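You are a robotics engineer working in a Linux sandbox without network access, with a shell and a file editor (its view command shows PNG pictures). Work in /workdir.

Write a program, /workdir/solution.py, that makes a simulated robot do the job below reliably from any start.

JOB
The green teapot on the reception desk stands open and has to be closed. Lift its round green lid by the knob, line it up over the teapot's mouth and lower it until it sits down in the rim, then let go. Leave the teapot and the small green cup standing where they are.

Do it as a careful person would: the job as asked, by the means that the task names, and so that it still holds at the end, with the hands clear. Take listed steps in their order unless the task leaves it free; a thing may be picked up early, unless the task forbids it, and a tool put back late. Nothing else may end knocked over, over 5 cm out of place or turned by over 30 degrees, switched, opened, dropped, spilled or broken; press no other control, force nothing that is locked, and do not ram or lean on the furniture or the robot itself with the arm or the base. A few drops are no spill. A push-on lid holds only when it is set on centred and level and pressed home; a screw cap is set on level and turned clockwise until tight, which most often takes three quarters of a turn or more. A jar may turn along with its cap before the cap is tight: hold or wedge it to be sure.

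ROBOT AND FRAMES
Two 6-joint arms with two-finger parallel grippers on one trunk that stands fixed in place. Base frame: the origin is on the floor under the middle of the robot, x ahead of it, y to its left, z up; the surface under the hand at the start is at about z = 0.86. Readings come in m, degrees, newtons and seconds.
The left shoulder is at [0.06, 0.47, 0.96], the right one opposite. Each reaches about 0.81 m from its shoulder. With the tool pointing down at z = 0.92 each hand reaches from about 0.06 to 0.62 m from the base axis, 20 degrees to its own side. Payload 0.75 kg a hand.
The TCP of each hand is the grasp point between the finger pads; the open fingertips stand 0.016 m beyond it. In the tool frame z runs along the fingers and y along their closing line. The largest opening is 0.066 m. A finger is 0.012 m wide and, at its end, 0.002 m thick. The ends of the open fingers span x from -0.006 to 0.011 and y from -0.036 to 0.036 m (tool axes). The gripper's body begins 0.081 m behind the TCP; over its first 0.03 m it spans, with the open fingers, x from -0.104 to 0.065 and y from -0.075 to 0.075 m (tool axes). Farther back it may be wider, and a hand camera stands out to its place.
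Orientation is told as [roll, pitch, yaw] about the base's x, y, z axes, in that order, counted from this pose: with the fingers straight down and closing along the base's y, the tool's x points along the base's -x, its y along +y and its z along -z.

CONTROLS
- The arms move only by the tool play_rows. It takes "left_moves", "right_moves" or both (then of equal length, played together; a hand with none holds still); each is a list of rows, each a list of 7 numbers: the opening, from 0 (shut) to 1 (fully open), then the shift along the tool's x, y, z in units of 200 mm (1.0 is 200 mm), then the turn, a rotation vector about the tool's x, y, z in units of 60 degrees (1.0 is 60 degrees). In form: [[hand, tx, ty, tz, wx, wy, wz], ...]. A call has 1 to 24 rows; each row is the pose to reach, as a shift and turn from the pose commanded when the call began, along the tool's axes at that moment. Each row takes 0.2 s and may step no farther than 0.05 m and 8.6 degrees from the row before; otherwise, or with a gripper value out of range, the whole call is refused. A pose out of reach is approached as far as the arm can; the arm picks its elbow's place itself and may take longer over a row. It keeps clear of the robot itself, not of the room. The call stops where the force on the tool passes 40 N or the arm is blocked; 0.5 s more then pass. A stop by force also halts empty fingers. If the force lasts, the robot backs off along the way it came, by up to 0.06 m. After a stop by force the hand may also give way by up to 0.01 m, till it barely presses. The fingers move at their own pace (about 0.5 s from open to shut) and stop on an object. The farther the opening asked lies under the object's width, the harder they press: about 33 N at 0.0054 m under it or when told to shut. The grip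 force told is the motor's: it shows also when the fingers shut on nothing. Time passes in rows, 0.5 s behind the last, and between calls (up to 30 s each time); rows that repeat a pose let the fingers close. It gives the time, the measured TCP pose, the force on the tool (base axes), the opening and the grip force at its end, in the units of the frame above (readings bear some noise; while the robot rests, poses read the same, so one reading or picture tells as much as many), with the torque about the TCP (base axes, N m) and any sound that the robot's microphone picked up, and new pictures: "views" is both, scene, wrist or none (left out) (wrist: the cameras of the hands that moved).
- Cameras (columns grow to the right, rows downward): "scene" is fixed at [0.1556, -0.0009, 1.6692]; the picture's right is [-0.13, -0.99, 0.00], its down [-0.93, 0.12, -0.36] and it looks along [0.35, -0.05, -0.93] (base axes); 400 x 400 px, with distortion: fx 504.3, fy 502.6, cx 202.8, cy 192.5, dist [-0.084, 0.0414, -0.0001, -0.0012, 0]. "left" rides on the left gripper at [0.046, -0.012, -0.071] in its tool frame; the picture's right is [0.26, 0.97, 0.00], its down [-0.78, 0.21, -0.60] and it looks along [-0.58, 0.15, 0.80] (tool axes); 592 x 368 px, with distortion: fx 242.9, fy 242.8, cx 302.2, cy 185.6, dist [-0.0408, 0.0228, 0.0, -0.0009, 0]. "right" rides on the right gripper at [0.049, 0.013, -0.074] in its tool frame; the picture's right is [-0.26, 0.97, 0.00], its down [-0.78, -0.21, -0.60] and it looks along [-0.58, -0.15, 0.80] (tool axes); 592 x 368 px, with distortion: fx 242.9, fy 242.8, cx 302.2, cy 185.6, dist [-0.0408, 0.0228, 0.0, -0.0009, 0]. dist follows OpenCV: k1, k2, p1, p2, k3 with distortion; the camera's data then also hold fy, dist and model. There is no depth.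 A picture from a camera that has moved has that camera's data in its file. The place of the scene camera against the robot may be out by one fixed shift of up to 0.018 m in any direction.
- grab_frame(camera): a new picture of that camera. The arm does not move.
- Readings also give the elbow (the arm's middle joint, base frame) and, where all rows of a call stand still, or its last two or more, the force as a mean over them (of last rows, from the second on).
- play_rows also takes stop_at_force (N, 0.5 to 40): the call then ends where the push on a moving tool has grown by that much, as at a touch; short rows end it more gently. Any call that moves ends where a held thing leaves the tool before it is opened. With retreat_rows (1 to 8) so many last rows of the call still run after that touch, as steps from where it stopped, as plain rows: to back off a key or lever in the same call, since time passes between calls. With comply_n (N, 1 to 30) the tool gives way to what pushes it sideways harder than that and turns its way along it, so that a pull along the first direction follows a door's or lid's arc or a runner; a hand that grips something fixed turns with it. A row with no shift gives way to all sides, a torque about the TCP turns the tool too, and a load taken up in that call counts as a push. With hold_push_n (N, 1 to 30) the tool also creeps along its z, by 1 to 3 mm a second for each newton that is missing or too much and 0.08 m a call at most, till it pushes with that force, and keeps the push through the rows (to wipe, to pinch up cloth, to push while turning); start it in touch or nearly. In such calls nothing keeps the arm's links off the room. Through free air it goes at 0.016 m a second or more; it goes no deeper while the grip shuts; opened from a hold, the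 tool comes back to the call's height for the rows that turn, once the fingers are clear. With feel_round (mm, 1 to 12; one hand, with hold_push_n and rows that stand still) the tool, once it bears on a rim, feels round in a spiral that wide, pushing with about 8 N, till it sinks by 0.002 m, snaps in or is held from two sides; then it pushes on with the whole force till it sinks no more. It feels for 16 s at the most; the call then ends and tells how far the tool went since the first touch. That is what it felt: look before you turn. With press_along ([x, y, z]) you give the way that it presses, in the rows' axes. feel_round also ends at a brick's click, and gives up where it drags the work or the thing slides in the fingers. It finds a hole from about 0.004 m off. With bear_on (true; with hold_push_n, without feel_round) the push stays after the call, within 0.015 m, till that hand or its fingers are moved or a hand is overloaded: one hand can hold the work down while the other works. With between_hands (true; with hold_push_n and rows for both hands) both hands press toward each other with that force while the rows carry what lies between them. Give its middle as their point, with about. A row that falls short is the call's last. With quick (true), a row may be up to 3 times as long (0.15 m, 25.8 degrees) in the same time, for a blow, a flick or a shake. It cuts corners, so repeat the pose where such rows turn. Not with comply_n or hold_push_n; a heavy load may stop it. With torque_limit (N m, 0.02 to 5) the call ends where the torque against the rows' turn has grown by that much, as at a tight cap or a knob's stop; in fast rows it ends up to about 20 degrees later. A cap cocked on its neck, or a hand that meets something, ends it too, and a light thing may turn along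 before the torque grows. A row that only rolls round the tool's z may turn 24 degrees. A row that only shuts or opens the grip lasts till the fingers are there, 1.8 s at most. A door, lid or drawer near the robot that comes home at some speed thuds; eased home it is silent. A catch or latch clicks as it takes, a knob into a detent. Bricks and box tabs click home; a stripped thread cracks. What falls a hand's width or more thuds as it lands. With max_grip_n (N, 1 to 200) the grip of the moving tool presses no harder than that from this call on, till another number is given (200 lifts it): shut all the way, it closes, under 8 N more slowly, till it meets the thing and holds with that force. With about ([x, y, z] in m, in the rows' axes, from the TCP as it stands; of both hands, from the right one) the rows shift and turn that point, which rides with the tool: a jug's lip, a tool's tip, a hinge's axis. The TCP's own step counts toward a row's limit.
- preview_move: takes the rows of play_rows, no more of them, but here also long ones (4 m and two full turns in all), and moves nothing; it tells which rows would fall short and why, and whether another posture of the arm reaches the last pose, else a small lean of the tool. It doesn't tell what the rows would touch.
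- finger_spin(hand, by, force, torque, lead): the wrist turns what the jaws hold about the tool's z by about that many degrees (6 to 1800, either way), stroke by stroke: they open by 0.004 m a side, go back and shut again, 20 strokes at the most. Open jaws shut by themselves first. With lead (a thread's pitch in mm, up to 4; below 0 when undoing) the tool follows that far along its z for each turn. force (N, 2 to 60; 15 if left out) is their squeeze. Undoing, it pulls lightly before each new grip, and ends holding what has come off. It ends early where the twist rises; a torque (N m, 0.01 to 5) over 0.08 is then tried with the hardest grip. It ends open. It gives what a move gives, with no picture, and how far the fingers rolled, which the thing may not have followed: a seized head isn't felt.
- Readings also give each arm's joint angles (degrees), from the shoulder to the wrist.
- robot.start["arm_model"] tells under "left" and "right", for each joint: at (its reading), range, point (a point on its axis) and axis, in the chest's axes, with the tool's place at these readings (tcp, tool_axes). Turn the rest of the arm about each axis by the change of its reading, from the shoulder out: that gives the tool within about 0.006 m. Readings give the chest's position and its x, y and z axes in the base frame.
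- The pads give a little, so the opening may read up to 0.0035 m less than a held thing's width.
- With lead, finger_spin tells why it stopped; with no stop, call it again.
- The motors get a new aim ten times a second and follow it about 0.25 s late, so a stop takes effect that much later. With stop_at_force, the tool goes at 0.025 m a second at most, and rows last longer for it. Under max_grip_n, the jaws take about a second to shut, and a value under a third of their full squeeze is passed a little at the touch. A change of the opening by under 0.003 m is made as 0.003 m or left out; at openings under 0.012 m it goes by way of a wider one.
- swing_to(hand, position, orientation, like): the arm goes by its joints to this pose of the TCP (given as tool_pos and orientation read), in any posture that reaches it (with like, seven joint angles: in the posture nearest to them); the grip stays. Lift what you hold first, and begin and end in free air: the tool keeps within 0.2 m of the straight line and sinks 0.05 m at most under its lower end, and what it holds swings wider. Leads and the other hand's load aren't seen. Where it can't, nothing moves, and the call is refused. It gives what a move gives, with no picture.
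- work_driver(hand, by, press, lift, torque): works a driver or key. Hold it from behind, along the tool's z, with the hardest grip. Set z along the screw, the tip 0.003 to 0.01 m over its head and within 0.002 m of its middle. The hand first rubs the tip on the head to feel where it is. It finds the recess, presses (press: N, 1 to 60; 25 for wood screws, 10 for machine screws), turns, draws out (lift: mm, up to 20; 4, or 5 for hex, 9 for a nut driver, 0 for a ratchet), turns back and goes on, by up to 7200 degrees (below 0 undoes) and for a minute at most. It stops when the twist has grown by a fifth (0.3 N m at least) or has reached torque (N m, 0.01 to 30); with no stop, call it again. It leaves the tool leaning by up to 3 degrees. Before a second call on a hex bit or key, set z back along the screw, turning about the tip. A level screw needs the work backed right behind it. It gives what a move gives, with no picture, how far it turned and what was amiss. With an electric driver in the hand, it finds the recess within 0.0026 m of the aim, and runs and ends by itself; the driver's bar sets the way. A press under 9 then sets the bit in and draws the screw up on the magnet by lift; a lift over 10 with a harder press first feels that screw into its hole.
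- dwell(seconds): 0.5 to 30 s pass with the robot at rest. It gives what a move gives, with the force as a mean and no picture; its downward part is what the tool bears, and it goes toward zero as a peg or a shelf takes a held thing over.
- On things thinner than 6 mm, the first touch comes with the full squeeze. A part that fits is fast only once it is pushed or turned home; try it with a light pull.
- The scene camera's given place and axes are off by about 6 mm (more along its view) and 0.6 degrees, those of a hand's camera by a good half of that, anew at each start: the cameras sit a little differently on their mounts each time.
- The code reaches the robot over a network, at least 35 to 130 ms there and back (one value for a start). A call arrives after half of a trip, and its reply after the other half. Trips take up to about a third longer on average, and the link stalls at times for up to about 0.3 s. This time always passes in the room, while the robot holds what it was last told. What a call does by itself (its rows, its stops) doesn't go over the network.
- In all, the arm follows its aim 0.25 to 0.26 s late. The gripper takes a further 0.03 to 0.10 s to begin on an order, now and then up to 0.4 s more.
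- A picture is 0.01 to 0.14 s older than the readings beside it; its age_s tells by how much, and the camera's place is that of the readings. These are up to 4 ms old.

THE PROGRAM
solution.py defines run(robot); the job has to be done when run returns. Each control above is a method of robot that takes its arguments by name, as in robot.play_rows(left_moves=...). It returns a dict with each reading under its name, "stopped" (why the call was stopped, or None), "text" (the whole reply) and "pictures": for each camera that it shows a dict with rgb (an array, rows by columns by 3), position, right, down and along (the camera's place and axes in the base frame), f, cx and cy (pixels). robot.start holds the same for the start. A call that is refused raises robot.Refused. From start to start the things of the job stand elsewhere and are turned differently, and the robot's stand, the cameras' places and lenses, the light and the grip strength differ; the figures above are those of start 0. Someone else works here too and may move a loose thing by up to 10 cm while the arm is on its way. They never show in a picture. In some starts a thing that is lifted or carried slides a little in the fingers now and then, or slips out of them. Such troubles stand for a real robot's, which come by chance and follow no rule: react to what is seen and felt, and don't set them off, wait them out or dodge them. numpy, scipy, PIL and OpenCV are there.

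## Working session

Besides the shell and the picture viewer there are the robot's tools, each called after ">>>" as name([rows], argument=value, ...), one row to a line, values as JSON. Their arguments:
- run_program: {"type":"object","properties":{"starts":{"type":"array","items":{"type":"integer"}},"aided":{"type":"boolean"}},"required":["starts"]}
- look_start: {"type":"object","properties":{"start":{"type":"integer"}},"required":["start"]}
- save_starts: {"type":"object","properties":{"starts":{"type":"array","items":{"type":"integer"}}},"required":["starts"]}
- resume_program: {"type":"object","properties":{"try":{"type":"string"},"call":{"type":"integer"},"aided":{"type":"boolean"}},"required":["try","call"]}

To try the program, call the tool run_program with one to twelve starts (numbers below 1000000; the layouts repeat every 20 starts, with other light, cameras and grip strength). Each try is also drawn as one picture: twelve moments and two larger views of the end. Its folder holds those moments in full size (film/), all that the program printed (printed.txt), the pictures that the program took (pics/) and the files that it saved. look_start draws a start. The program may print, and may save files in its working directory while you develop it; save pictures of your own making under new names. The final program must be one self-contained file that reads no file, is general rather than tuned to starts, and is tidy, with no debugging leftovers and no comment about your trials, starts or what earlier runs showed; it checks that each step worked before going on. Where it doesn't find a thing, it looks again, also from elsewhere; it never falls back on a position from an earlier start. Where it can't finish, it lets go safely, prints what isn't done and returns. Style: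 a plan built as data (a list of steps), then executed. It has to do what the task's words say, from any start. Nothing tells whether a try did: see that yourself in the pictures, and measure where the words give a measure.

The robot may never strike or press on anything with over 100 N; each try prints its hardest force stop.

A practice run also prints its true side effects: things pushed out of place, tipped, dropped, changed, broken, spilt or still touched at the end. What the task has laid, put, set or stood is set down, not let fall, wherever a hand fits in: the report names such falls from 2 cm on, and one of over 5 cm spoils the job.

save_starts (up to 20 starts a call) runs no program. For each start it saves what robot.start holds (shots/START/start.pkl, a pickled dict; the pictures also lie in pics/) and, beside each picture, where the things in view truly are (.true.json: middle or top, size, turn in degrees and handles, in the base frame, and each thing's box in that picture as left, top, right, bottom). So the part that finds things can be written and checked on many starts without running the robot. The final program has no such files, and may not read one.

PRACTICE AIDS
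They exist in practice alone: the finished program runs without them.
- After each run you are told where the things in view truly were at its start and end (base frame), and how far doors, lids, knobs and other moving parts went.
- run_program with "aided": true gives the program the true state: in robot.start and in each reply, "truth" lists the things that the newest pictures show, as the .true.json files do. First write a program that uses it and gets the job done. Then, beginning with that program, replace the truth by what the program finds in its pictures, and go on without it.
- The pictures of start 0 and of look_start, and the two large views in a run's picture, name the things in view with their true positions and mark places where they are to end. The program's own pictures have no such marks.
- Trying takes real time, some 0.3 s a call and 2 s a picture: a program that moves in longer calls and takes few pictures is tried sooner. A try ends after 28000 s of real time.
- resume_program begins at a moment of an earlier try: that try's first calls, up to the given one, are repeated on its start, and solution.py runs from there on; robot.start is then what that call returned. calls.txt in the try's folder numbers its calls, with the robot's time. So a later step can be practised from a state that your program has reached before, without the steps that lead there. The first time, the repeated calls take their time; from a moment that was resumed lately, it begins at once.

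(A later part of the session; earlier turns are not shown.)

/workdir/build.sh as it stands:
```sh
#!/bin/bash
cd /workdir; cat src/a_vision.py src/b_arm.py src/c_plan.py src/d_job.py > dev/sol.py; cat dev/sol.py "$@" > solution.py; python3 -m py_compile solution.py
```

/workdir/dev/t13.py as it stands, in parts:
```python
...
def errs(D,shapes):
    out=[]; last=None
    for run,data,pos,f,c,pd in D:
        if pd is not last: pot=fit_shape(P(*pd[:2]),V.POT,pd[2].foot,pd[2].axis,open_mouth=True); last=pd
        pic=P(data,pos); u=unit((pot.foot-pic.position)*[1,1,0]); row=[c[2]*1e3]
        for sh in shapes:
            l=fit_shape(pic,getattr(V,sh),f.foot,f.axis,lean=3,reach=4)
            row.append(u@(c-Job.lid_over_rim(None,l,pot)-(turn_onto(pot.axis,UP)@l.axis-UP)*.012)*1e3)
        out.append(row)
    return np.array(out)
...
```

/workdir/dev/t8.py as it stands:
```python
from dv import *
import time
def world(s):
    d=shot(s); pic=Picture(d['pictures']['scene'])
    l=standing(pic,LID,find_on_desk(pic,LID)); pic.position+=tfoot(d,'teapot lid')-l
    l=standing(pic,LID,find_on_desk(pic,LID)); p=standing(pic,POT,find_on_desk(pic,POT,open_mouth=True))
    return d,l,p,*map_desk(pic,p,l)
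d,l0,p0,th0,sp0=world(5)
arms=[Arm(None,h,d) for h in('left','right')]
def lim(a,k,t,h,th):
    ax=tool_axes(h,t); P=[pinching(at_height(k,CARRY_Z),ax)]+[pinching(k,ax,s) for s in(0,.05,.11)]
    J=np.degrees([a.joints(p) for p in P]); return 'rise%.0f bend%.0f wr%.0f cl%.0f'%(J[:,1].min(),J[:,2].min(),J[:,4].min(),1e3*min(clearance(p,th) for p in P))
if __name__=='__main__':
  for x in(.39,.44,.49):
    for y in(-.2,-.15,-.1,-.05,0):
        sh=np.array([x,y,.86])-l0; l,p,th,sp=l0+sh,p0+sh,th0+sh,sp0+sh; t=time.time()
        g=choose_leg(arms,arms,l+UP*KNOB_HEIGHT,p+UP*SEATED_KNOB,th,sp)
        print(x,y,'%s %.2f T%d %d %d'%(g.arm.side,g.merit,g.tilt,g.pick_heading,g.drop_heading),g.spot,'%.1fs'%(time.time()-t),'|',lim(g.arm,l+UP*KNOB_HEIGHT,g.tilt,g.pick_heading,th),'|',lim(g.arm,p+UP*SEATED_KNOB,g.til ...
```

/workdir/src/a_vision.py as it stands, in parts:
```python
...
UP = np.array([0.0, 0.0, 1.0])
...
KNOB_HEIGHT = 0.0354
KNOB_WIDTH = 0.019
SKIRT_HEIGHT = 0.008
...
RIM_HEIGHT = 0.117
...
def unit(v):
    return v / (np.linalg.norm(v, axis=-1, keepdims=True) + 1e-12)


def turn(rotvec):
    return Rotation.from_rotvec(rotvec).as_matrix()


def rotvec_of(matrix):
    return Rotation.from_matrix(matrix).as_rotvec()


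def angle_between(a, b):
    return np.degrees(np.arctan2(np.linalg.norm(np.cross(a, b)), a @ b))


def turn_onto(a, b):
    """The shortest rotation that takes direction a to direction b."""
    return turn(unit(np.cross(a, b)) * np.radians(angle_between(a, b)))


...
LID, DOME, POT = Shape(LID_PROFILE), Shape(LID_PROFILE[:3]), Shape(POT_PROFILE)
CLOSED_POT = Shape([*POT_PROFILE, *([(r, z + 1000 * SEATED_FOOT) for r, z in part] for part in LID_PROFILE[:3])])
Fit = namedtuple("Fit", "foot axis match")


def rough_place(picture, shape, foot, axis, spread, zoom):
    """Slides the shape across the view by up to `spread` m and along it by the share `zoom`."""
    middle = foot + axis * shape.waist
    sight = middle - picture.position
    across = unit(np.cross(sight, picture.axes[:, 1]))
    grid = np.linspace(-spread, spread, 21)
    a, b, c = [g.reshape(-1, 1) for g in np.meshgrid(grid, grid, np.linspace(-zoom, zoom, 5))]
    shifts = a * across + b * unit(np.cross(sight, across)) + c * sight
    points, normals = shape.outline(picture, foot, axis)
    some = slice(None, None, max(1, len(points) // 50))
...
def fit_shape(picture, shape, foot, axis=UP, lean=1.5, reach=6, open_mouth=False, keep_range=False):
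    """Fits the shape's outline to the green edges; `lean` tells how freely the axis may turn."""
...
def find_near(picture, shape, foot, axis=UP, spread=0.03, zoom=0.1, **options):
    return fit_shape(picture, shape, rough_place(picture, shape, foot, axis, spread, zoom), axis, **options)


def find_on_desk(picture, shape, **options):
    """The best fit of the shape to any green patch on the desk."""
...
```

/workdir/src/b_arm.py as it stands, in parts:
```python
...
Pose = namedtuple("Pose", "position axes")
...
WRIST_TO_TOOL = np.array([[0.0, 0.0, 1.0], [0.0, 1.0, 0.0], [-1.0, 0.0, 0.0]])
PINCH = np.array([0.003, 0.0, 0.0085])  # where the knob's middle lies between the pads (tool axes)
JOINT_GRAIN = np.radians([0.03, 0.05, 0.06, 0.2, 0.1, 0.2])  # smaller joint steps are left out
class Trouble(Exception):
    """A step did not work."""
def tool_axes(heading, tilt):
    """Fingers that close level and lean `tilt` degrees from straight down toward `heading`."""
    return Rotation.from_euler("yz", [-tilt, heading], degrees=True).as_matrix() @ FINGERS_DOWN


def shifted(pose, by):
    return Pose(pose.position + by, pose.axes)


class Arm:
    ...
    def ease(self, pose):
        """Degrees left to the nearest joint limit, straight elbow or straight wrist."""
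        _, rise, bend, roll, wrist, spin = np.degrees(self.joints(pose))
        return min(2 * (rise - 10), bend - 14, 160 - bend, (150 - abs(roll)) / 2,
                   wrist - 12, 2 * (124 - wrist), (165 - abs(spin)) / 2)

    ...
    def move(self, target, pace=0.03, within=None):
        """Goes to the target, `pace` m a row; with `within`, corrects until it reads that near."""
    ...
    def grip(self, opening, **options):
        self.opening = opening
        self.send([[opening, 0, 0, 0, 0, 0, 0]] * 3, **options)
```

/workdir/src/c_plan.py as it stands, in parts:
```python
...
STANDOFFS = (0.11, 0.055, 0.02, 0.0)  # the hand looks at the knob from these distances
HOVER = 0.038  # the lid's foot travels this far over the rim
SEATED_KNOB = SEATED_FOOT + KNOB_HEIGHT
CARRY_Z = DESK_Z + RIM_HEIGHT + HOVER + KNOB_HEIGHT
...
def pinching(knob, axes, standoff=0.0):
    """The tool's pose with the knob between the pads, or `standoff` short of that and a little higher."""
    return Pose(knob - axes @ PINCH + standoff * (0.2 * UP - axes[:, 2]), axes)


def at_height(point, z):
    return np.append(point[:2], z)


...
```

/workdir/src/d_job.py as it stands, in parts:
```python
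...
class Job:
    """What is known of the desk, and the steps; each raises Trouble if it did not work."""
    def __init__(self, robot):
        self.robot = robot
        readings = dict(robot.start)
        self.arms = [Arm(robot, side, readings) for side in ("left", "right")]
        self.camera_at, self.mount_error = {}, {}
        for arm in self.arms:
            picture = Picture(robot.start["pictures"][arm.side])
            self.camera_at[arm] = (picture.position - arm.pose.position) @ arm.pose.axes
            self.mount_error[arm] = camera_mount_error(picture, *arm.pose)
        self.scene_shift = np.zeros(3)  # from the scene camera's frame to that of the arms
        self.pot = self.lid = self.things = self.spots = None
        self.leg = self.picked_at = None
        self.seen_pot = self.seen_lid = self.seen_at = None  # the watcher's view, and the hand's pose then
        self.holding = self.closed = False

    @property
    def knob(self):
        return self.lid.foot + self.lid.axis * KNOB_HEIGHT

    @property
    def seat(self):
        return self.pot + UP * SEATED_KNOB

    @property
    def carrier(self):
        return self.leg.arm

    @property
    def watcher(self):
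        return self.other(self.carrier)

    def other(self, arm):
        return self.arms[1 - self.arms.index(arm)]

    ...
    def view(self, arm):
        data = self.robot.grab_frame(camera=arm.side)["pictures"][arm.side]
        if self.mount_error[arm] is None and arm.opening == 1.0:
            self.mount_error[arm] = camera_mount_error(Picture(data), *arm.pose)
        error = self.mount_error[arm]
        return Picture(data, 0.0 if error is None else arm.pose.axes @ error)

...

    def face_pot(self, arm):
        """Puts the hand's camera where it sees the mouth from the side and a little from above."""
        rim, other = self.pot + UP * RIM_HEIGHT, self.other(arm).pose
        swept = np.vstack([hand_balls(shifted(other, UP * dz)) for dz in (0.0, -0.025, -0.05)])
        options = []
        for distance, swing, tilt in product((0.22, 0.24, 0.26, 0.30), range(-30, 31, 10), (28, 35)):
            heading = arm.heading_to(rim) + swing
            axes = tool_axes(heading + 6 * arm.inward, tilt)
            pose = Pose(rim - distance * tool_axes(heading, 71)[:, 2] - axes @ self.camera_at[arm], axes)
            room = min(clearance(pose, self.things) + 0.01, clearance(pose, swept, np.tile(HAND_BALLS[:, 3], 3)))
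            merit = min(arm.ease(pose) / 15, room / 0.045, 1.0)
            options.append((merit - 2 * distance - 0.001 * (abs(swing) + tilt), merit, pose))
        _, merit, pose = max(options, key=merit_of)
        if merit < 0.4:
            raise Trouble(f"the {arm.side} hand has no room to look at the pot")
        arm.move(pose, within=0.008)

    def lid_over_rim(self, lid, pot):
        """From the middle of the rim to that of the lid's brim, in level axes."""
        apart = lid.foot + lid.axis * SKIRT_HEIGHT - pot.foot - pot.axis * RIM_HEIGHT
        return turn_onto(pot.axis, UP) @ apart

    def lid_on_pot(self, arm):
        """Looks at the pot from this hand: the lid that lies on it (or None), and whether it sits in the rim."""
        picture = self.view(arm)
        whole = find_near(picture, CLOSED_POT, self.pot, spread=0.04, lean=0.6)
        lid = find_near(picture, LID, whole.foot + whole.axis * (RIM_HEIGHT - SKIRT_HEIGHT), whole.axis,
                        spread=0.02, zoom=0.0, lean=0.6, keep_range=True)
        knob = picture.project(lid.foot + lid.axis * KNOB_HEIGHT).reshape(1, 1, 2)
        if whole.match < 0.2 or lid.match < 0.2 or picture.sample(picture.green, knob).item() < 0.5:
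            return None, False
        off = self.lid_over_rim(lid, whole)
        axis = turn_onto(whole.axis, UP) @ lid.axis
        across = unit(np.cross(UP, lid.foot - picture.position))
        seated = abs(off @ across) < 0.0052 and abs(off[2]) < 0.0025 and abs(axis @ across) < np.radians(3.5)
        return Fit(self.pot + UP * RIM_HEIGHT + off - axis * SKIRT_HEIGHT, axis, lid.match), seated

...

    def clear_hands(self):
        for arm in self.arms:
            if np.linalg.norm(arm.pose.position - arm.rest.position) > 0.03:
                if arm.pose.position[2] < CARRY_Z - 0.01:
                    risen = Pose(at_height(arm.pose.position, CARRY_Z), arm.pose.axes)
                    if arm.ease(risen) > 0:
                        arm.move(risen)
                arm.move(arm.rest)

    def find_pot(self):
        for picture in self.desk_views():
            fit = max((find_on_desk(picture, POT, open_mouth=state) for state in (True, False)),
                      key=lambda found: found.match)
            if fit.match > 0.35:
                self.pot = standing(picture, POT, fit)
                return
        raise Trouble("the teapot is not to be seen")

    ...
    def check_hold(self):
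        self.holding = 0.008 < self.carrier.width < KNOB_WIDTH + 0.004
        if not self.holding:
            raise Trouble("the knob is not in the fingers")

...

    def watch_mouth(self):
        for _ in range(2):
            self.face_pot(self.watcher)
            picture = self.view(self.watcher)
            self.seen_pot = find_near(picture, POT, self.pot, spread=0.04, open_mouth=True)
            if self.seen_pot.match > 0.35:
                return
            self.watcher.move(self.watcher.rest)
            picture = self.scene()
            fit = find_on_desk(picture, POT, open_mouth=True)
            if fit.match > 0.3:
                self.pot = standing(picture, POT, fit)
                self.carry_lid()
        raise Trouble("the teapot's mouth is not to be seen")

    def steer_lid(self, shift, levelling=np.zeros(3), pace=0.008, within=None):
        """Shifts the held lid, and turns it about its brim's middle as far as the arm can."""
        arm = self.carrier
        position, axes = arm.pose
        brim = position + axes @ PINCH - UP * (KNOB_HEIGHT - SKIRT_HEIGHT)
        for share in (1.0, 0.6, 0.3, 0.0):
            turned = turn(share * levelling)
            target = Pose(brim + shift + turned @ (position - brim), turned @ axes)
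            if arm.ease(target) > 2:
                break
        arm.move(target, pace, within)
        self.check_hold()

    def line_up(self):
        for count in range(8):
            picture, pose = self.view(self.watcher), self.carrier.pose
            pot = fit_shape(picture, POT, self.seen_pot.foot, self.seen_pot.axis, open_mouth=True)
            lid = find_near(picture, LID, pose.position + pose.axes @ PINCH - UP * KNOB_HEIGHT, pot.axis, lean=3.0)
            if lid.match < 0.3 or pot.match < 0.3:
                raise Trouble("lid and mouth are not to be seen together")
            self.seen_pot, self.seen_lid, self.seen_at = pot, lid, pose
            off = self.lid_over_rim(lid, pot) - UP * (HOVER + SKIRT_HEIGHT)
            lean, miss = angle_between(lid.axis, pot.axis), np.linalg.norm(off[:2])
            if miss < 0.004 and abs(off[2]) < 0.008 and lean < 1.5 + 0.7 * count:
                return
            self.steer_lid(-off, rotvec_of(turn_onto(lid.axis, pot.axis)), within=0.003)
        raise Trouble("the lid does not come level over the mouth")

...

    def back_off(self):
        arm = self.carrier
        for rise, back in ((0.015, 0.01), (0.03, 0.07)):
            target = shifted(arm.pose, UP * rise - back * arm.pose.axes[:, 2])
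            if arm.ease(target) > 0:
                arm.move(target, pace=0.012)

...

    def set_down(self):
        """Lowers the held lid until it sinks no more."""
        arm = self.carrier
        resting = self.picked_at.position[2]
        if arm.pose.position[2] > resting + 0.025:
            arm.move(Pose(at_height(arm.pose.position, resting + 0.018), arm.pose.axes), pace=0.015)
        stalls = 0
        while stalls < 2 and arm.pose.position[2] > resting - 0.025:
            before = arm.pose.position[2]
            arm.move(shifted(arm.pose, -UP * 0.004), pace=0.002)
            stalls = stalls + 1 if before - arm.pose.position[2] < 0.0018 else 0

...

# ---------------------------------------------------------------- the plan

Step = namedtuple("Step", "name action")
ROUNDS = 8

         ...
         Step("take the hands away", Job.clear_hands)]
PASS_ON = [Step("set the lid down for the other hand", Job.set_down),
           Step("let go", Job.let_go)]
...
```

```bash
cd /workdir && python3 - <<'E'
def sub(s,a,b):
    assert a in s,a
    return s.replace(a,b)
p='src/b_arm.py'; s=open(p).read()
s=sub(s,"[0.003, 0.0, 0.0085]","[0.0035, 0.0, 0.0055]")
open(p,'w').write(s)
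p='src/c_plan.py'; s=open(p).read()
s=sub(s,"HOVER = 0.038","HOVER = 0.032")
s=sub(s,'''    """The tool's pose with the knob between the pads, or `standoff` short of that and a little higher."""
    return Pose(knob - axes @ PINCH + standoff * (0.2 * UP - axes[:, 2]), axes)
''','''    """The tool's pose with the knob between the pads, or `standoff` short of that, looking down at the lid."""
    dip = turn([0.0, 3.5 * max(standoff - 0.02, 0.0), 0.0])
    return Pose(knob - axes @ PINCH + standoff * (0.1 * UP - axes[:, 2]), axes @ dip)
''')
open(p,'w').write(s)
p='src/a_vision.py'; s=open(p).read()
s=sub(s,'''Fit = namedtuple("Fit", "foot axis match")
''','''Fit = namedtuple("Fit", "foot axis match")


def knob_of(lid):
    return lid.foot + lid.axis * KNOB_HEIGHT


def lid_over_rim(lid, pot):
    """From the middle of the rim to that of the lid's brim, in level axes."""
    apart = lid.foot + lid.axis * SKIRT_HEIGHT - pot.foot - pot.axis * RIM_HEIGHT
    return turn_onto(pot.axis, UP) @ apart
''')
open(p,'w').write(s)
p='src/d_job.py'; s=open(p).read()
a=s.index("    def lid_over_rim"); b=s.index("    def lid_on_pot"); s=s[:a]+s[b:]
s=s.replace("self.lid_over_rim","lid_over_rim")
s=sub(s,"return self.lid.foot + self.lid.axis * KNOB_HEIGHT","return knob_of(self.lid)")
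s=s.replace("lid.foot + lid.axis * KNOB_HEIGHT","knob_of(lid)")
s=sub(s,'''        self.seen_pot = self.seen_lid = self.seen_at = None  # the watcher's view, and the hand's pose then
        self.holding = self.closed = False
''','''        self.seen_pot = self.seen_lid = None  # as the watching hand sees them
        self.misreads = []  # from the knob as the carrier reads it to the knob as the watcher sees it
        self.closed = False
''')
s=sub(s,"def face_pot(self, arm):","def face_pot(self, arm, aside=0):")
s=sub(s,"0.001 * (abs(swing) + tilt)","0.001 * (abs(swing - aside) + tilt)")
a=s.index("    def clear_hands"); b=s.index("    def find_pot")
s=s[:a]+'''    def retire(self, arm):
        if np.linalg.norm(arm.pose.position - arm.rest.position) > 0.03:
            risen = Pose(at_height(arm.pose.position, CARRY_Z), arm.pose.axes)
            if arm.pose.position[2] < CARRY_Z - 0.01 and arm.ease(risen) > 0:
                arm.move(risen)
            arm.move(arm.rest)

    def clear_hands(self):
        for arm in self.arms:
            self.retire(arm)

'''+s[b:]
s=sub(s,'''            fit = max((find_on_desk(picture, POT, open_mouth=state) for state in (True, False)),
                      key=lambda found: found.match)''','''            fit = max(find_on_desk(picture, POT, open_mouth=True), find_on_desk(picture, CLOSED_POT),
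                      key=lambda found: found.match)''')
s=sub(s,'''        self.holding = 0.008 < self.carrier.width < KNOB_WIDTH + 0.004
        if not self.holding:
''','''        if not self.holding:
''')
s=sub(s,'''    def other(self, arm):''','''    @property
    def holding(self):
        return self.leg is not None and 0.008 < self.carrier.width < KNOB_WIDTH + 0.004

    def other(self, arm):''')
a=s.index("    def watch_mouth"); b=s.index("    def steer_lid")
s=s[:a]+'''    def watch_mouth(self):
        for aside in (0, 25, -25):
            self.face_pot(self.watcher, aside)
            self.seen_pot = find_near(self.view(self.watcher), POT, self.pot, spread=0.05, zoom=0.16, open_mouth=True)
            if self.seen_pot.match > 0.35:
                return
        raise Trouble("the teapot's mouth is not where it was")

'''+s[b:]
a=s.index("    def line_up"); b=s.index("    def back_off")
s=s[:a]+'''    def measure_lid(self):
        """Where the held lid is over the rim; its range from the watcher is a mean over the last looks."""
        picture, pose, pot = self.view(self.watcher), self.carrier.pose, self.seen_pot
        again = fit_shape(picture, POT, pot.foot, pot.axis, lean=0.05, keep_range=True)
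        if again.match < 0.2 or np.linalg.norm(again.foot - pot.foot) > 0.005:
            raise Trouble("the teapot has moved")
        read = pot.foot + turn_onto(UP, pot.axis) @ (pose.position + pose.axes @ PINCH - pot.foot)
        axis = self.seen_lid.axis if self.misreads else pot.axis
        lid = Fit(read + np.mean(self.misreads[-4:] or 0.0, axis=0 if self.misreads else None) - axis * KNOB_HEIGHT, axis, 0.0)
        if self.misreads and lid_over_rim(lid, pot)[2] < SKIRT_HEIGHT + 0.004:
            lid = fit_shape(picture, DOME, lid.foot, axis, lean=0.5, reach=4, keep_range=True)
        else:
            spread = 0.012 if self.misreads else 0.035
            lid = find_near(picture, LID, lid.foot, axis, spread, zoom=3 * spread, lean=3.0)
            self.misreads.append(knob_of(lid) - read)
            sight = unit(lid.foot - picture.position)
            excess = (self.misreads[-1] - np.mean(self.misreads[-4:], axis=0)) @ sight
            lid = lid._replace(foot=lid.foot - excess * sight)
        if lid.match < 0.2:
            raise Trouble("the lid is not to be seen over the mouth")
        self.seen_lid = lid
        return lid_over_rim(lid, pot)

    def line_up(self):
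        self.misreads = []
        for count in range(8):
            off = self.measure_lid() - UP * (HOVER + SKIRT_HEIGHT)
            lid, pot = self.seen_lid, self.seen_pot
            lean = angle_between(lid.axis, pot.axis)
            if np.linalg.norm(off[:2]) < 0.004 and off[2] < 0.008 and lean < 1.5 + 0.7 * count:
                return
            self.steer_lid(-off, rotvec_of(turn_onto(lid.axis, pot.axis)), within=0.003)
            if np.linalg.norm(off) > 0.02 or lean > 5:
                self.misreads = []
        raise Trouble("the lid does not come level over the mouth")

    def sink(self, aim):
        """Lowers the lid at `aim` from the rim's middle; tells whether it came down into the rim."""
        off = lid_over_rim(self.seen_lid, self.seen_pot)
        for count, gap in enumerate((0.02, 0.008, 0.007, 0.007, 0.007)):
            self.steer_lid(aim + UP * (SKIRT_HEIGHT + gap) - off, pace=0.006)
            off = self.measure_lid()
            if count and np.linalg.norm((off - aim)[:2]) < 0.0015:
                break
        held_up = 0.0
        while off[2] > 0.001 and held_up < 0.005:
            before, step = off[2], np.clip(off[2], 0.0025, 0.005)
            self.steer_lid((aim - off) * [1, 1, 0] * (before > SKIRT_HEIGHT + 0.002) - UP * step, pace=0.002)
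            off = self.measure_lid()
            held_up = max(held_up + step - (before - off[2]), 0.0) * (off[2] < SKIRT_HEIGHT + 0.004)
        return off[2] < 0.003 and angle_between(self.seen_lid.axis, self.seen_pot.axis) < 4

    def seat_lid(self):
        away = unit((self.seen_pot.foot - self.watcher.pose.position) * [1, 1, 0])
        for aside in (0.0, -0.0035, 0.0035):
            if self.sink(aside * away):
                return
            self.steer_lid(UP * HOVER, within=0.005)
            self.watch_mouth()
            self.line_up()
        raise Trouble("the lid does not go down into the rim")

    def let_go(self):
        arm = self.carrier
        arm.grip(1.0)
        if arm.width < 0.05:
            raise Trouble("the fingers did not open")
        self.back_off()

'''+s[b:]
s=sub(s,"        self.watcher.move(self.watcher.rest)\n        self.face_pot","        self.retire(self.watcher)\n        self.face_pot")
a=s.index("    def set_down"); b=s.index("# ---------------------------------------------------------------- the plan")
s=s[:a]+'''    def come_down(self):
        pose = self.carrier.pose
        low = self.picked_at.position[2] + 0.018
        if pose.position[2] > low + 0.005:
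            self.carrier.move(Pose(at_height(pose.position, low), pose.axes), pace=0.015)
        self.check_hold()

    def set_down(self):
        """Lowers the held lid in small steps until it sinks no more."""
        arm, held_up = self.carrier, 0.0
        while held_up < 0.006:
            before = arm.pose.position[2]
            arm.move(shifted(arm.pose, -UP * 0.004), pace=0.002)
            sunk = before - arm.pose.position[2]
            held_up = held_up + 0.004 - sunk if sunk < 0.0025 else 0.0

    def take_back(self):
        """Takes the held lid back to just over the place where it was picked up."""
        arm = self.carrier
        if np.linalg.norm((arm.pose.position - self.picked_at.position)[:2]) > 0.02:
            for position, axes in (arm.pose, self.picked_at):
                arm.move(pinching(at_height(position + axes @ PINCH, CARRY_Z), axes), pace=0.02, within=0.006)
        self.come_down()

    def free_hand(self):
        """After a trouble: puts down what is held, and gets the open hand out of the way."""
        if self.leg is None:
            return
        with suppress(Trouble):
            self.retire(self.watcher)
        for step in (self.take_back, self.set_down):
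            with suppress(Trouble):
                self.check_hold()
                step()
        if self.carrier.opening < 1.0:
            self.let_go()
        elif np.linalg.norm(self.carrier.pose.position - self.knob) < 0.08:
            self.back_off()


'''+s[b:]
s=sub(s,'''PASS_ON = [Step("set the lid down for the other hand", Job.set_down),''','''PASS_ON = [Step("bring the lid down to a bare spot", Job.come_down),
           Step("set the lid down for a new grip", Job.set_down),''')
s=sub(s,"ROUNDS = 8","ROUNDS = 10")
s=sub(s,'''        axis = self.seen_lid.axis if self.misreads else pot.axis
        lid = Fit(read + np.mean(self.misreads[-4:] or 0.0, axis=0 if self.misreads else None) - axis * KNOB_HEIGHT, axis, 0.0)
''','''        axis, misread = (self.seen_lid.axis, np.mean(self.misreads[-4:], axis=0)) if self.misreads else (pot.axis, 0)
        lid = Fit(read + misread - axis * KNOB_HEIGHT, axis, 0.0)
''')
open(p,'w').write(s)
p='dev/spy.py'; s=open(p).read()
a=s.index("    lr=Job"); b=s.index("    rw=Arm")
s=s[:a]+'''    ml=Job.measure_lid
    def mlid(s):
        r=ml(s); l,p=s.seen_lid,s.seen_pot; spy.ev.append((len(spy.log)-1,spy.tag,'off',(r,turn_onto(p.axis,UP)@l.axis,l.match,p.match))); return r
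    Job.measure_lid=mlid
    lp=Job.lid_on_pot
    def lop(s,a):
        l,ok=lp(s,a)
        if l: spy.ev.append((len(spy.log)-1,spy.tag,'off',(lid_over_rim(l,Fit(s.pot,UP,1)),l.axis,l.match,ok)))
        return l,ok
    Job.lid_on_pot=lop
'''+s[b:]
open(p,'w').write(s)
E
sed -i 's/Job.lid_over_rim(None,/lid_over_rim(/' dev/t12.py dev/t13.py; bash build.sh dev/spy.py; python3 dev/t8.py; python3 -c "
import sys; sys.path.insert(0,'dev')
from dv import *
print(pinching(UP*0,tool_axes(0,50),.11).axes[:,2])"
```

```text
0.39 -0.2 right 0.47 T45 0 29 None 0.1s | rise69 bend97 wr40 cl49 | rise51 bend43 wr43 cl24
0.39 -0.15 right 0.40 T50 4 32 None 0.1s | rise64 bend93 wr41 cl49 | rise44 bend39 wr41 cl24
0.39 -0.1 left 0.35 T50 -29 -12 None 0.1s | rise35 bend38 wr38 cl32 | rise64 bend71 wr41 cl24
0.39 -0.05 left 0.52 T40 -27 -8 None 0.1s | rise42 bend43 wr41 cl43 | rise68 bend64 wr47 cl24
0.39 0 left 0.58 T25 -54 -23 None 0.1s | rise47 bend43 wr45 cl31 | rise66 bend50 wr55 cl24
0.44 -0.2 right 0.42 T50 -4 26 None 0.1s | rise63 bend92 wr41 cl45 | rise45 bend42 wr40 cl24
0.44 -0.15 right 0.30 T55 0 29 None 0.1s | rise58 bend88 wr44 cl44 | rise38 bend36 wr39 cl25
0.44 -0.1 left 0.22 T60 -26 0 None 0.1s | rise31 bend38 wr36 cl16 | rise54 bend67 wr50 cl25
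0.44 -0.05 left 0.43 T60 -13 5 None 0.1s | rise34 bend47 wr46 cl25 | rise60 bend75 wr50 cl25
0.44 0 left 0.50 T40 -21 -10 None 0.1s | rise44 bend48 wr40 cl49 | rise68 bend64 wr41 cl24
0.49 -0.2 right 0.32 T55 -7 23 None 0.1s | rise56 bend85 wr43 cl37 | rise39 bend37 wr38 cl24
0.49 -0.15 right 0.17 T60 -13 36 None 0.1s | rise47 bend74 wr55 cl26 | rise34 bend30 wr29 cl25
0.49 -0.1 left 0.11 T60 -32 3 None 0.1s | rise28 bend31 wr26 cl15 | rise47 bend55 wr51 cl25
0.49 -0.05 left 0.32 T55 -20 7 None 0.1s | rise33 bend37 wr37 cl26 | rise52 bend56 wr51 cl25
0.49 0 left 0.45 T45 -17 2 None 0.1s | rise39 bend41 wr39 cl42 | rise59 bend56 wr46 cl24
[ 0.52920609  0.         -0.84849332]
```

>>> run_program(starts=[7,11,17,5,8], aided=true)

```text
start 7: the program ran to its end; ended at 57 s after 43 calls; force stops 0; side effects: none; picture: runs/010_start7/film.png
truly, at the start (base frame, m): teapot lid middle [0.49, -0.1, 0.88], turned -90.0 degrees; teapot middle [0.56, 0.103, 0.919], turned -90.0 degrees; tea cup middle [0.41, 0.04, 0.888], turned -90.0 degrees; visit card middle [0.4, 0.31, 0.86], turned -87.0 degrees; till cash key middle [0.567, -0.639, 1.014], slid to -0.0 (shut 0.0, open 0.002); till void key middle [0.636, -0.639, 1.036], slid to -0.0 (shut 0.0, open 0.002); till one key middle [0.59, -0.495, 1.021], slid to -0.0 (shut 0.0, open 0.002); loyalty stamp middle [0.54, 0.37, 0.899], turned -90.0 degrees; till five key middle [0.613, -0.519, 1.028], slid to -0.0 (shut 0.0, open 0.002); visit card middle [0.4, 0.47, 0.86], turned -90.0 degrees; till cash drawer middle [0.615, -0.52, 0.896], slid to 0.0 (shut 0.0, open 0.3); gift card middle [0.7, 0.07, 0.86], turned -85.0 degrees
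truly, at the end (base frame, m): teapot lid middle [0.558, 0.101, 0.989], turned -53.0 degrees; teapot middle [0.56, 0.103, 0.919], turned -90.0 degrees; visit card middle [0.4, 0.31, 0.86], turned -87.0 degrees; visit card middle [0.4, 0.47, 0.86], turned -90.0 degrees; loyalty stamp middle [0.54, 0.37, 0.899], turned -90.0 degrees; tea cup middle [0.41, 0.04, 0.888], turned -90.0 degrees; till one key middle [0.59, -0.495, 1.021], slid to -0.0 (shut 0.0, open 0.002); till five key middle [0.613, -0.519, 1.028], slid to -0.0 (shut 0.0, open 0.002); ink pad middle [0.56, 0.51, 0.868], turned -90.0 degrees
truly, parts that move: till cash key slides from 0 (shut) to 2 (open) mm: -0 at the start, -0 to -0 on the way, -0 at the end; till void key slides from 0 (shut) to 2 (open) mm: -0 at the start, -0 to -0 on the way, -0 at the end; till one key slides from 0 (shut) to 2 (open) mm: -0 at the start, -0 to -0 on the way, -0 at the end; till five key slides from 0 (shut) to 2 (open) mm: -0 at the start, -0 to -0 on the way, -0 at the end; till cash drawer slides from 0 (shut) to 300 (open) mm: 0 at the start, 0 to 0 on the way, 0 at the end; card terminal cancel button slides from 0 (shut) to 3 (open) mm: -0 at the start, -0 to -0 on the way, -0 at the end; card terminal enter button slides from 0 (shut) to 3 (open) mm: -0 at the start, -0 to -0 on the way, -0 at the end; card terminal facial key slides from 0 (shut) to 3 (open) mm: -0 at the start, -0 to -0 on the way, -0 at the end
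The lid sits in the teapot's rim.

start 11: the program ran to its end; ended at 60 s after 54 calls; force stops 0; side effects: none; picture: runs/010_start11/film.png
truly, at the start (base frame, m): teapot lid middle [0.39, -0.2, 0.88], turned -90.0 degrees; teapot middle [0.46, 0.003, 0.919], turned -90.0 degrees; tea cup middle [0.31, -0.06, 0.888], turned -90.0 degrees; visit card middle [0.3, 0.21, 0.86], turned -87.0 degrees; loyalty stamp middle [0.44, 0.27, 0.899], turned -90.0 degrees; card terminal cancel button middle [0.525, -0.224, 0.898], slid to -0.0 (shut 0.0, open 0.003); card terminal enter button middle [0.525, -0.276, 0.898], slid to -0.0 (shut 0.0, open 0.003); card terminal facial key middle [0.56, -0.224, 0.898], slid to -0.0 (shut 0.0, open 0.003); card terminal lash key middle [0.56, -0.25, 0.898], slid to -0.0 (shut 0.0, open 0.003); card terminal nails key middle [0.56, -0.276, 0.898], slid to -0.0 (shut 0.0, open 0.003); gift card middle [0.6, -0.03, 0.86], turned -85.0 degrees; visit card middle [0.3, 0.37, 0.86], turned -90.0 degrees; card terminal middle [0.6, -0.25, 0.878], turned -90.0 degrees; sample drawer middle [0.426, -0.15, 0.719], slid to 0.0 (shut 0.0, open 0.39); treatment timer start button middle [0.643, 0.152, 0.887], slid to -0.0 (shut 0.0, open 0.003); timer minutes dial middle [0.66, 0.202, 0.894], turned to 0.0 degrees (shut 0.0, open 180.0)
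truly, at the end (base frame, m): teapot lid middle [0.462, 0.0, 0.989], turned -61.0 degrees; teapot middle [0.46, 0.004, 0.919], turned -90.0 degrees; visit card middle [0.3, 0.37, 0.86], turned -90.0 degrees; visit card middle [0.3, 0.21, 0.86], turned -87.0 degrees; loyalty stamp middle [0.44, 0.27, 0.899], turned -90.0 degrees; ink pad middle [0.46, 0.41, 0.868], turned -90.0 degrees; card terminal enter button middle [0.525, -0.276, 0.898], slid to -0.0 (shut 0.0, open 0.003); tea cup middle [0.31, -0.06, 0.888], turned -90.0 degrees; card terminal cancel button middle [0.525, -0.224, 0.898], slid to -0.0 (shut 0.0, open 0.003); till one key middle [0.49, -0.595, 1.021], slid to -0.0 (shut 0.0, open 0.002); card terminal nails key middle [0.56, -0.276, 0.898], slid to -0.0 (shut 0.0, open 0.003); card terminal lash key middle [0.56, -0.25, 0.898], slid to -0.0 (shut 0.0, open 0.003); card terminal facial key middle [0.56, -0.224, 0.898], slid to -0.0 (shut 0.0, open 0.003); till five key middle [0.513, -0.619, 1.028], slid to -0.0 (shut 0.0, open 0.002); card terminal middle [0.6, -0.25, 0.878], turned -90.0 degrees
truly, parts that move: card terminal cancel button slides from 0 (shut) to 3 (open) mm: -0 at the start, -0 to -0 on the way, -0 at the end; card terminal enter button slides from 0 (shut) to 3 (open) mm: -0 at the start, -0 to -0 on the way, -0 at the end; card terminal facial key slides from 0 (shut) to 3 (open) mm: -0 at the start, -0 to -0 on the way, -0 at the end; card terminal lash key slides from 0 (shut) to 3 (open) mm: -0 at the start, -0 to -0 on the way, -0 at the end; card terminal nails key slides from 0 (shut) to 3 (open) mm: -0 at the start, -0 to -0 on the way, -0 at the end; sample drawer slides from 0 (shut) to 390 (open) mm: 0 at the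 start, 0 to 0 on the way, 0 at the end; treatment timer start button slides from 0 (shut) to 3 (open) mm: -0 at the start, -0 to -0 on the way, -0 at the end; timer minutes dial turns from 0 (shut) to 180 (open) degrees: 0 at the start, 0 to 0 on the way, 0 at the end
The lid sits in the teapot's rim.

start 17: the program ran to its end; ended at 63 s after 51 calls; force stops 0; side effects: none; picture: runs/010_start17/film.png
truly, at the start (base frame, m): teapot lid middle [0.49, 0.0, 0.88], turned -90.0 degrees; teapot middle [0.56, 0.204, 0.919], turned -90.0 degrees; tea cup middle [0.41, 0.14, 0.888], turned -90.0 degrees; visit card middle [0.4, 0.41, 0.86], turned -87.0 degrees; loyalty stamp middle [0.54, 0.47, 0.899], turned -90.0 degrees; till cash drawer middle [0.615, -0.42, 0.896], slid to 0.0 (shut 0.0, open 0.3); visit card middle [0.4, 0.57, 0.86], turned -90.0 degrees; card terminal cancel button middle [0.625, -0.024, 0.898], slid to -0.0 (shut 0.0, open 0.003); gift card middle [0.7, 0.17, 0.86], turned -85.0 degrees; sample drawer middle [0.526, 0.05, 0.719], slid to 0.0 (shut 0.0, open 0.39); card terminal facial key middle [0.66, -0.024, 0.898], slid to -0.0 (shut 0.0, open 0.003); card terminal enter button middle [0.625, -0.076, 0.898], slid to -0.0 (shut 0.0, open 0.003); card terminal lash key middle [0.66, -0.05, 0.898], slid to -0.0 (shut 0.0, open 0.003); treatment timer start button middle [0.743, 0.352, 0.887], slid to -0.0 (shut 0.0, open 0.003)
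truly, at the end (base frame, m): teapot lid middle [0.558, 0.199, 0.989], turned -71.0 degrees; teapot middle [0.56, 0.204, 0.919], turned -90.0 degrees; visit card middle [0.4, 0.41, 0.86], turned -87.0 degrees; tea cup middle [0.41, 0.14, 0.888], turned -90.0 degrees; till one key middle [0.59, -0.395, 1.021], slid to -0.0 (shut 0.0, open 0.002); visit card middle [0.4, 0.57, 0.86], turned -90.0 degrees; loyalty stamp middle [0.54, 0.47, 0.899], turned -90.0 degrees; till cash drawer middle [0.615, -0.42, 0.896], slid to 0.0 (shut 0.0, open 0.3)
truly, parts that move: till cash drawer slides from 0 (shut) to 300 (open) mm: 0 at the start, 0 to 0 on the way, 0 at the end; card terminal cancel button slides from 0 (shut) to 3 (open) mm: -0 at the start, -0 to -0 on the way, -0 at the end; sample drawer slides from 0 (shut) to 390 (open) mm: 0 at the start, 0 to 0 on the way, 0 at the end; card terminal facial key slides from 0 (shut) to 3 (open) mm: -0 at the start, -0 to -0 on the way, -0 at the end; card terminal enter button slides from 0 (shut) to 3 (open) mm: -0 at the start, -0 to -0 on the way, -0 at the end; card terminal lash key slides from 0 (shut) to 3 (open) mm: -0 at the start, -0 to -0 on the way, -0 at the end; treatment timer start button slides from 0 (shut) to 3 (open) mm: -0 at the start, -0 to -0 on the way, -0 at the end; card terminal nails key slides from 0 (shut) to 3 (open) mm: -0 at the start, -0 to -0 on the way, -0 at the end
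The lid sits in the teapot's rim.

start 5: the program ran to its end; ended at 78 s after 62 calls; force stops 0; side effects: none; picture: runs/010_start5/film.png
truly, at the start (base frame, m): teapot lid middle [0.49, -0.15, 0.88], turned -90.0 degrees; teapot middle [0.56, 0.054, 0.919], turned -90.0 degrees; tea cup middle [0.41, -0.01, 0.888], turned -90.0 degrees; visit card middle [0.4, 0.26, 0.86], turned -87.0 degrees; card terminal cancel button middle [0.625, -0.174, 0.898], slid to -0.0 (shut 0.0, open 0.003); card terminal enter button middle [0.625, -0.226, 0.898], slid to -0.0 (shut 0.0, open 0.003); loyalty stamp middle [0.54, 0.32, 0.899], turned -90.0 degrees; card terminal lash key middle [0.66, -0.2, 0.898], slid to -0.0 (shut 0.0, open 0.003); card terminal facial key middle [0.66, -0.174, 0.898], slid to -0.0 (shut 0.0, open 0.003); card terminal nails key middle [0.66, -0.226, 0.898], slid to -0.0 (shut 0.0, open 0.003); visit card middle [0.4, 0.42, 0.86], turned -90.0 degrees; sample drawer middle [0.526, -0.1, 0.719], slid to 0.0 (shut 0.0, open 0.39)
truly, at the end (base frame, m): teapot lid middle [0.566, 0.049, 0.989], turned -136.0 degrees; teapot middle [0.563, 0.054, 0.919], turned -85.0 degrees; visit card middle [0.4, 0.26, 0.86], turned -87.0 degrees; visit card middle [0.4, 0.42, 0.86], turned -90.0 degrees; loyalty stamp middle [0.54, 0.32, 0.899], turned -90.0 degrees; tea cup middle [0.41, -0.01, 0.888], turned -90.0 degrees; ink pad middle [0.56, 0.46, 0.868], turned -90.0 degrees; card terminal enter button middle [0.625, -0.226, 0.898], slid to -0.0 (shut 0.0, open 0.003)
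truly, parts that move: card terminal cancel button slides from 0 (shut) to 3 (open) mm: -0 at the start, -0 to -0 on the way, -0 at the end; card terminal enter button slides from 0 (shut) to 3 (open) mm: -0 at the start, -0 to -0 on the way, -0 at the end; card terminal lash key slides from 0 (shut) to 3 (open) mm: -0 at the start, -0 to -0 on the way, -0 at the end; card terminal facial key slides from 0 (shut) to 3 (open) mm: -0 at the start, -0 to -0 on the way, -0 at the end; card terminal nails key slides from 0 (shut) to 3 (open) mm: -0 at the start, -0 to -0 on the way, -0 at the end; sample drawer slides from 0 (shut) to 390 (open) mm: 0 at the start, 0 to 0 on the way, 0 at the end; till one key slides from 0 (shut) to 2 (open) mm: -0 at the start, -0 to -0 on the way, -0 at the end; till five key slides from 0 (shut) to 2 (open) mm: -0 at the start, -0 to -0 on the way, -0 at the end
Could not bring the fingers round the knob: the lid is not where it was.
The lid sits in the teapot's rim.

start 8: the program ran to its end; ended at 58 s after 50 calls; force stops 0; side effects: none; picture: runs/010_start8/film.png
truly, at the start (base frame, m): teapot lid middle [0.39, -0.15, 0.88], turned -90.0 degrees; teapot middle [0.46, 0.053, 0.919], turned -90.0 degrees; tea cup middle [0.31, -0.01, 0.888], turned -90.0 degrees; card terminal enter button middle [0.525, -0.226, 0.898], slid to -0.0 (shut 0.0, open 0.003); card terminal cancel button middle [0.525, -0.174, 0.898], slid to -0.0 (shut 0.0, open 0.003); card terminal nails key middle [0.56, -0.226, 0.898], slid to -0.0 (shut 0.0, open 0.003); card terminal lash key middle [0.56, -0.2, 0.898], slid to -0.0 (shut 0.0, open 0.003); card terminal facial key middle [0.56, -0.174, 0.898], slid to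 -0.0 (shut 0.0, open 0.003); visit card middle [0.3, 0.26, 0.86], turned -87.0 degrees; card terminal middle [0.6, -0.2, 0.878], turned -90.0 degrees; loyalty stamp middle [0.44, 0.32, 0.899], turned -90.0 degrees; sample drawer middle [0.426, -0.1, 0.719], slid to 0.0 (shut 0.0, open 0.39); gift card middle [0.6, 0.02, 0.86], turned -85.0 degrees; visit card middle [0.3, 0.42, 0.86], turned -90.0 degrees; till cash drawer middle [0.515, -0.57, 0.896], slid to 0.0 (shut 0.0, open 0.3); treatment timer start button middle [0.643, 0.202, 0.887], slid to -0.0 (shut 0.0, open 0.003)
truly, at the end (base frame, m): teapot lid middle [0.463, 0.049, 0.989], turned -60.0 degrees; teapot middle [0.46, 0.053, 0.919], turned -90.0 degrees; visit card middle [0.3, 0.26, 0.86], turned -87.0 degrees; visit card middle [0.3, 0.42, 0.86], turned -90.0 degrees; loyalty stamp middle [0.44, 0.32, 0.899], turned -90.0 degrees; coin middle [0.446, -0.445, 0.884], turned -90.0 degrees; till one key middle [0.49, -0.545, 1.021], slid to -0.0 (shut 0.0, open 0.002); card terminal enter button middle [0.525, -0.226, 0.898], slid to -0.0 (shut 0.0, open 0.003); coin middle [0.446, -0.508, 0.884], turned -90.0 degrees; card terminal cancel button middle [0.525, -0.174, 0.898], slid to -0.0 (shut 0.0, open 0.003); tea cup middle [0.31, -0.01, 0.888], turned -90.0 degrees; till five key middle [0.513, -0.569, 1.028], slid to -0.0 (shut 0.0, open 0.002); card terminal nails key middle [0.56, -0.226, 0.898], slid to -0.0 (shut 0.0, open 0.003); card terminal lash key middle [0.56, -0.2, 0.898], slid to -0.0 (shut 0.0, open 0.003); coin middle [0.446, -0.57, 0.884], turned -90.0 degrees; card terminal facial key middle [0.56, -0.174, 0.898], slid to -0.0 (shut 0.0, open 0.003)
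truly, parts that move: card terminal enter button slides from 0 (shut) to 3 (open) mm: -0 at the start, -0 to -0 on the way, -0 at the end; card terminal cancel button slides from 0 (shut) to 3 (open) mm: -0 at the start, -0 to -0 on the way, -0 at the end; card terminal nails key slides from 0 (shut) to 3 (open) mm: -0 at the start, -0 to -0 on the way, -0 at the end; card terminal lash key slides from 0 (shut) to 3 (open) mm: -0 at the start, -0 to -0 on the way, -0 at the end; card terminal facial key slides from 0 (shut) to 3 (open) mm: -0 at the start, -0 to -0 on the way, -0 at the end; sample drawer slides from 0 (shut) to 390 (open) mm: 0 at the start, 0 to 0 on the way, 0 at the end; till cash drawer slides from 0 (shut) to 300 (open) mm: 0 at the start, 0 to 0 on the way, 0 at the end; treatment timer start button slides from 0 (shut) to 3 (open) mm: -0 at the start, -0 to -0 on the way, -0 at the end
The lid sits in the teapot's rim.
```

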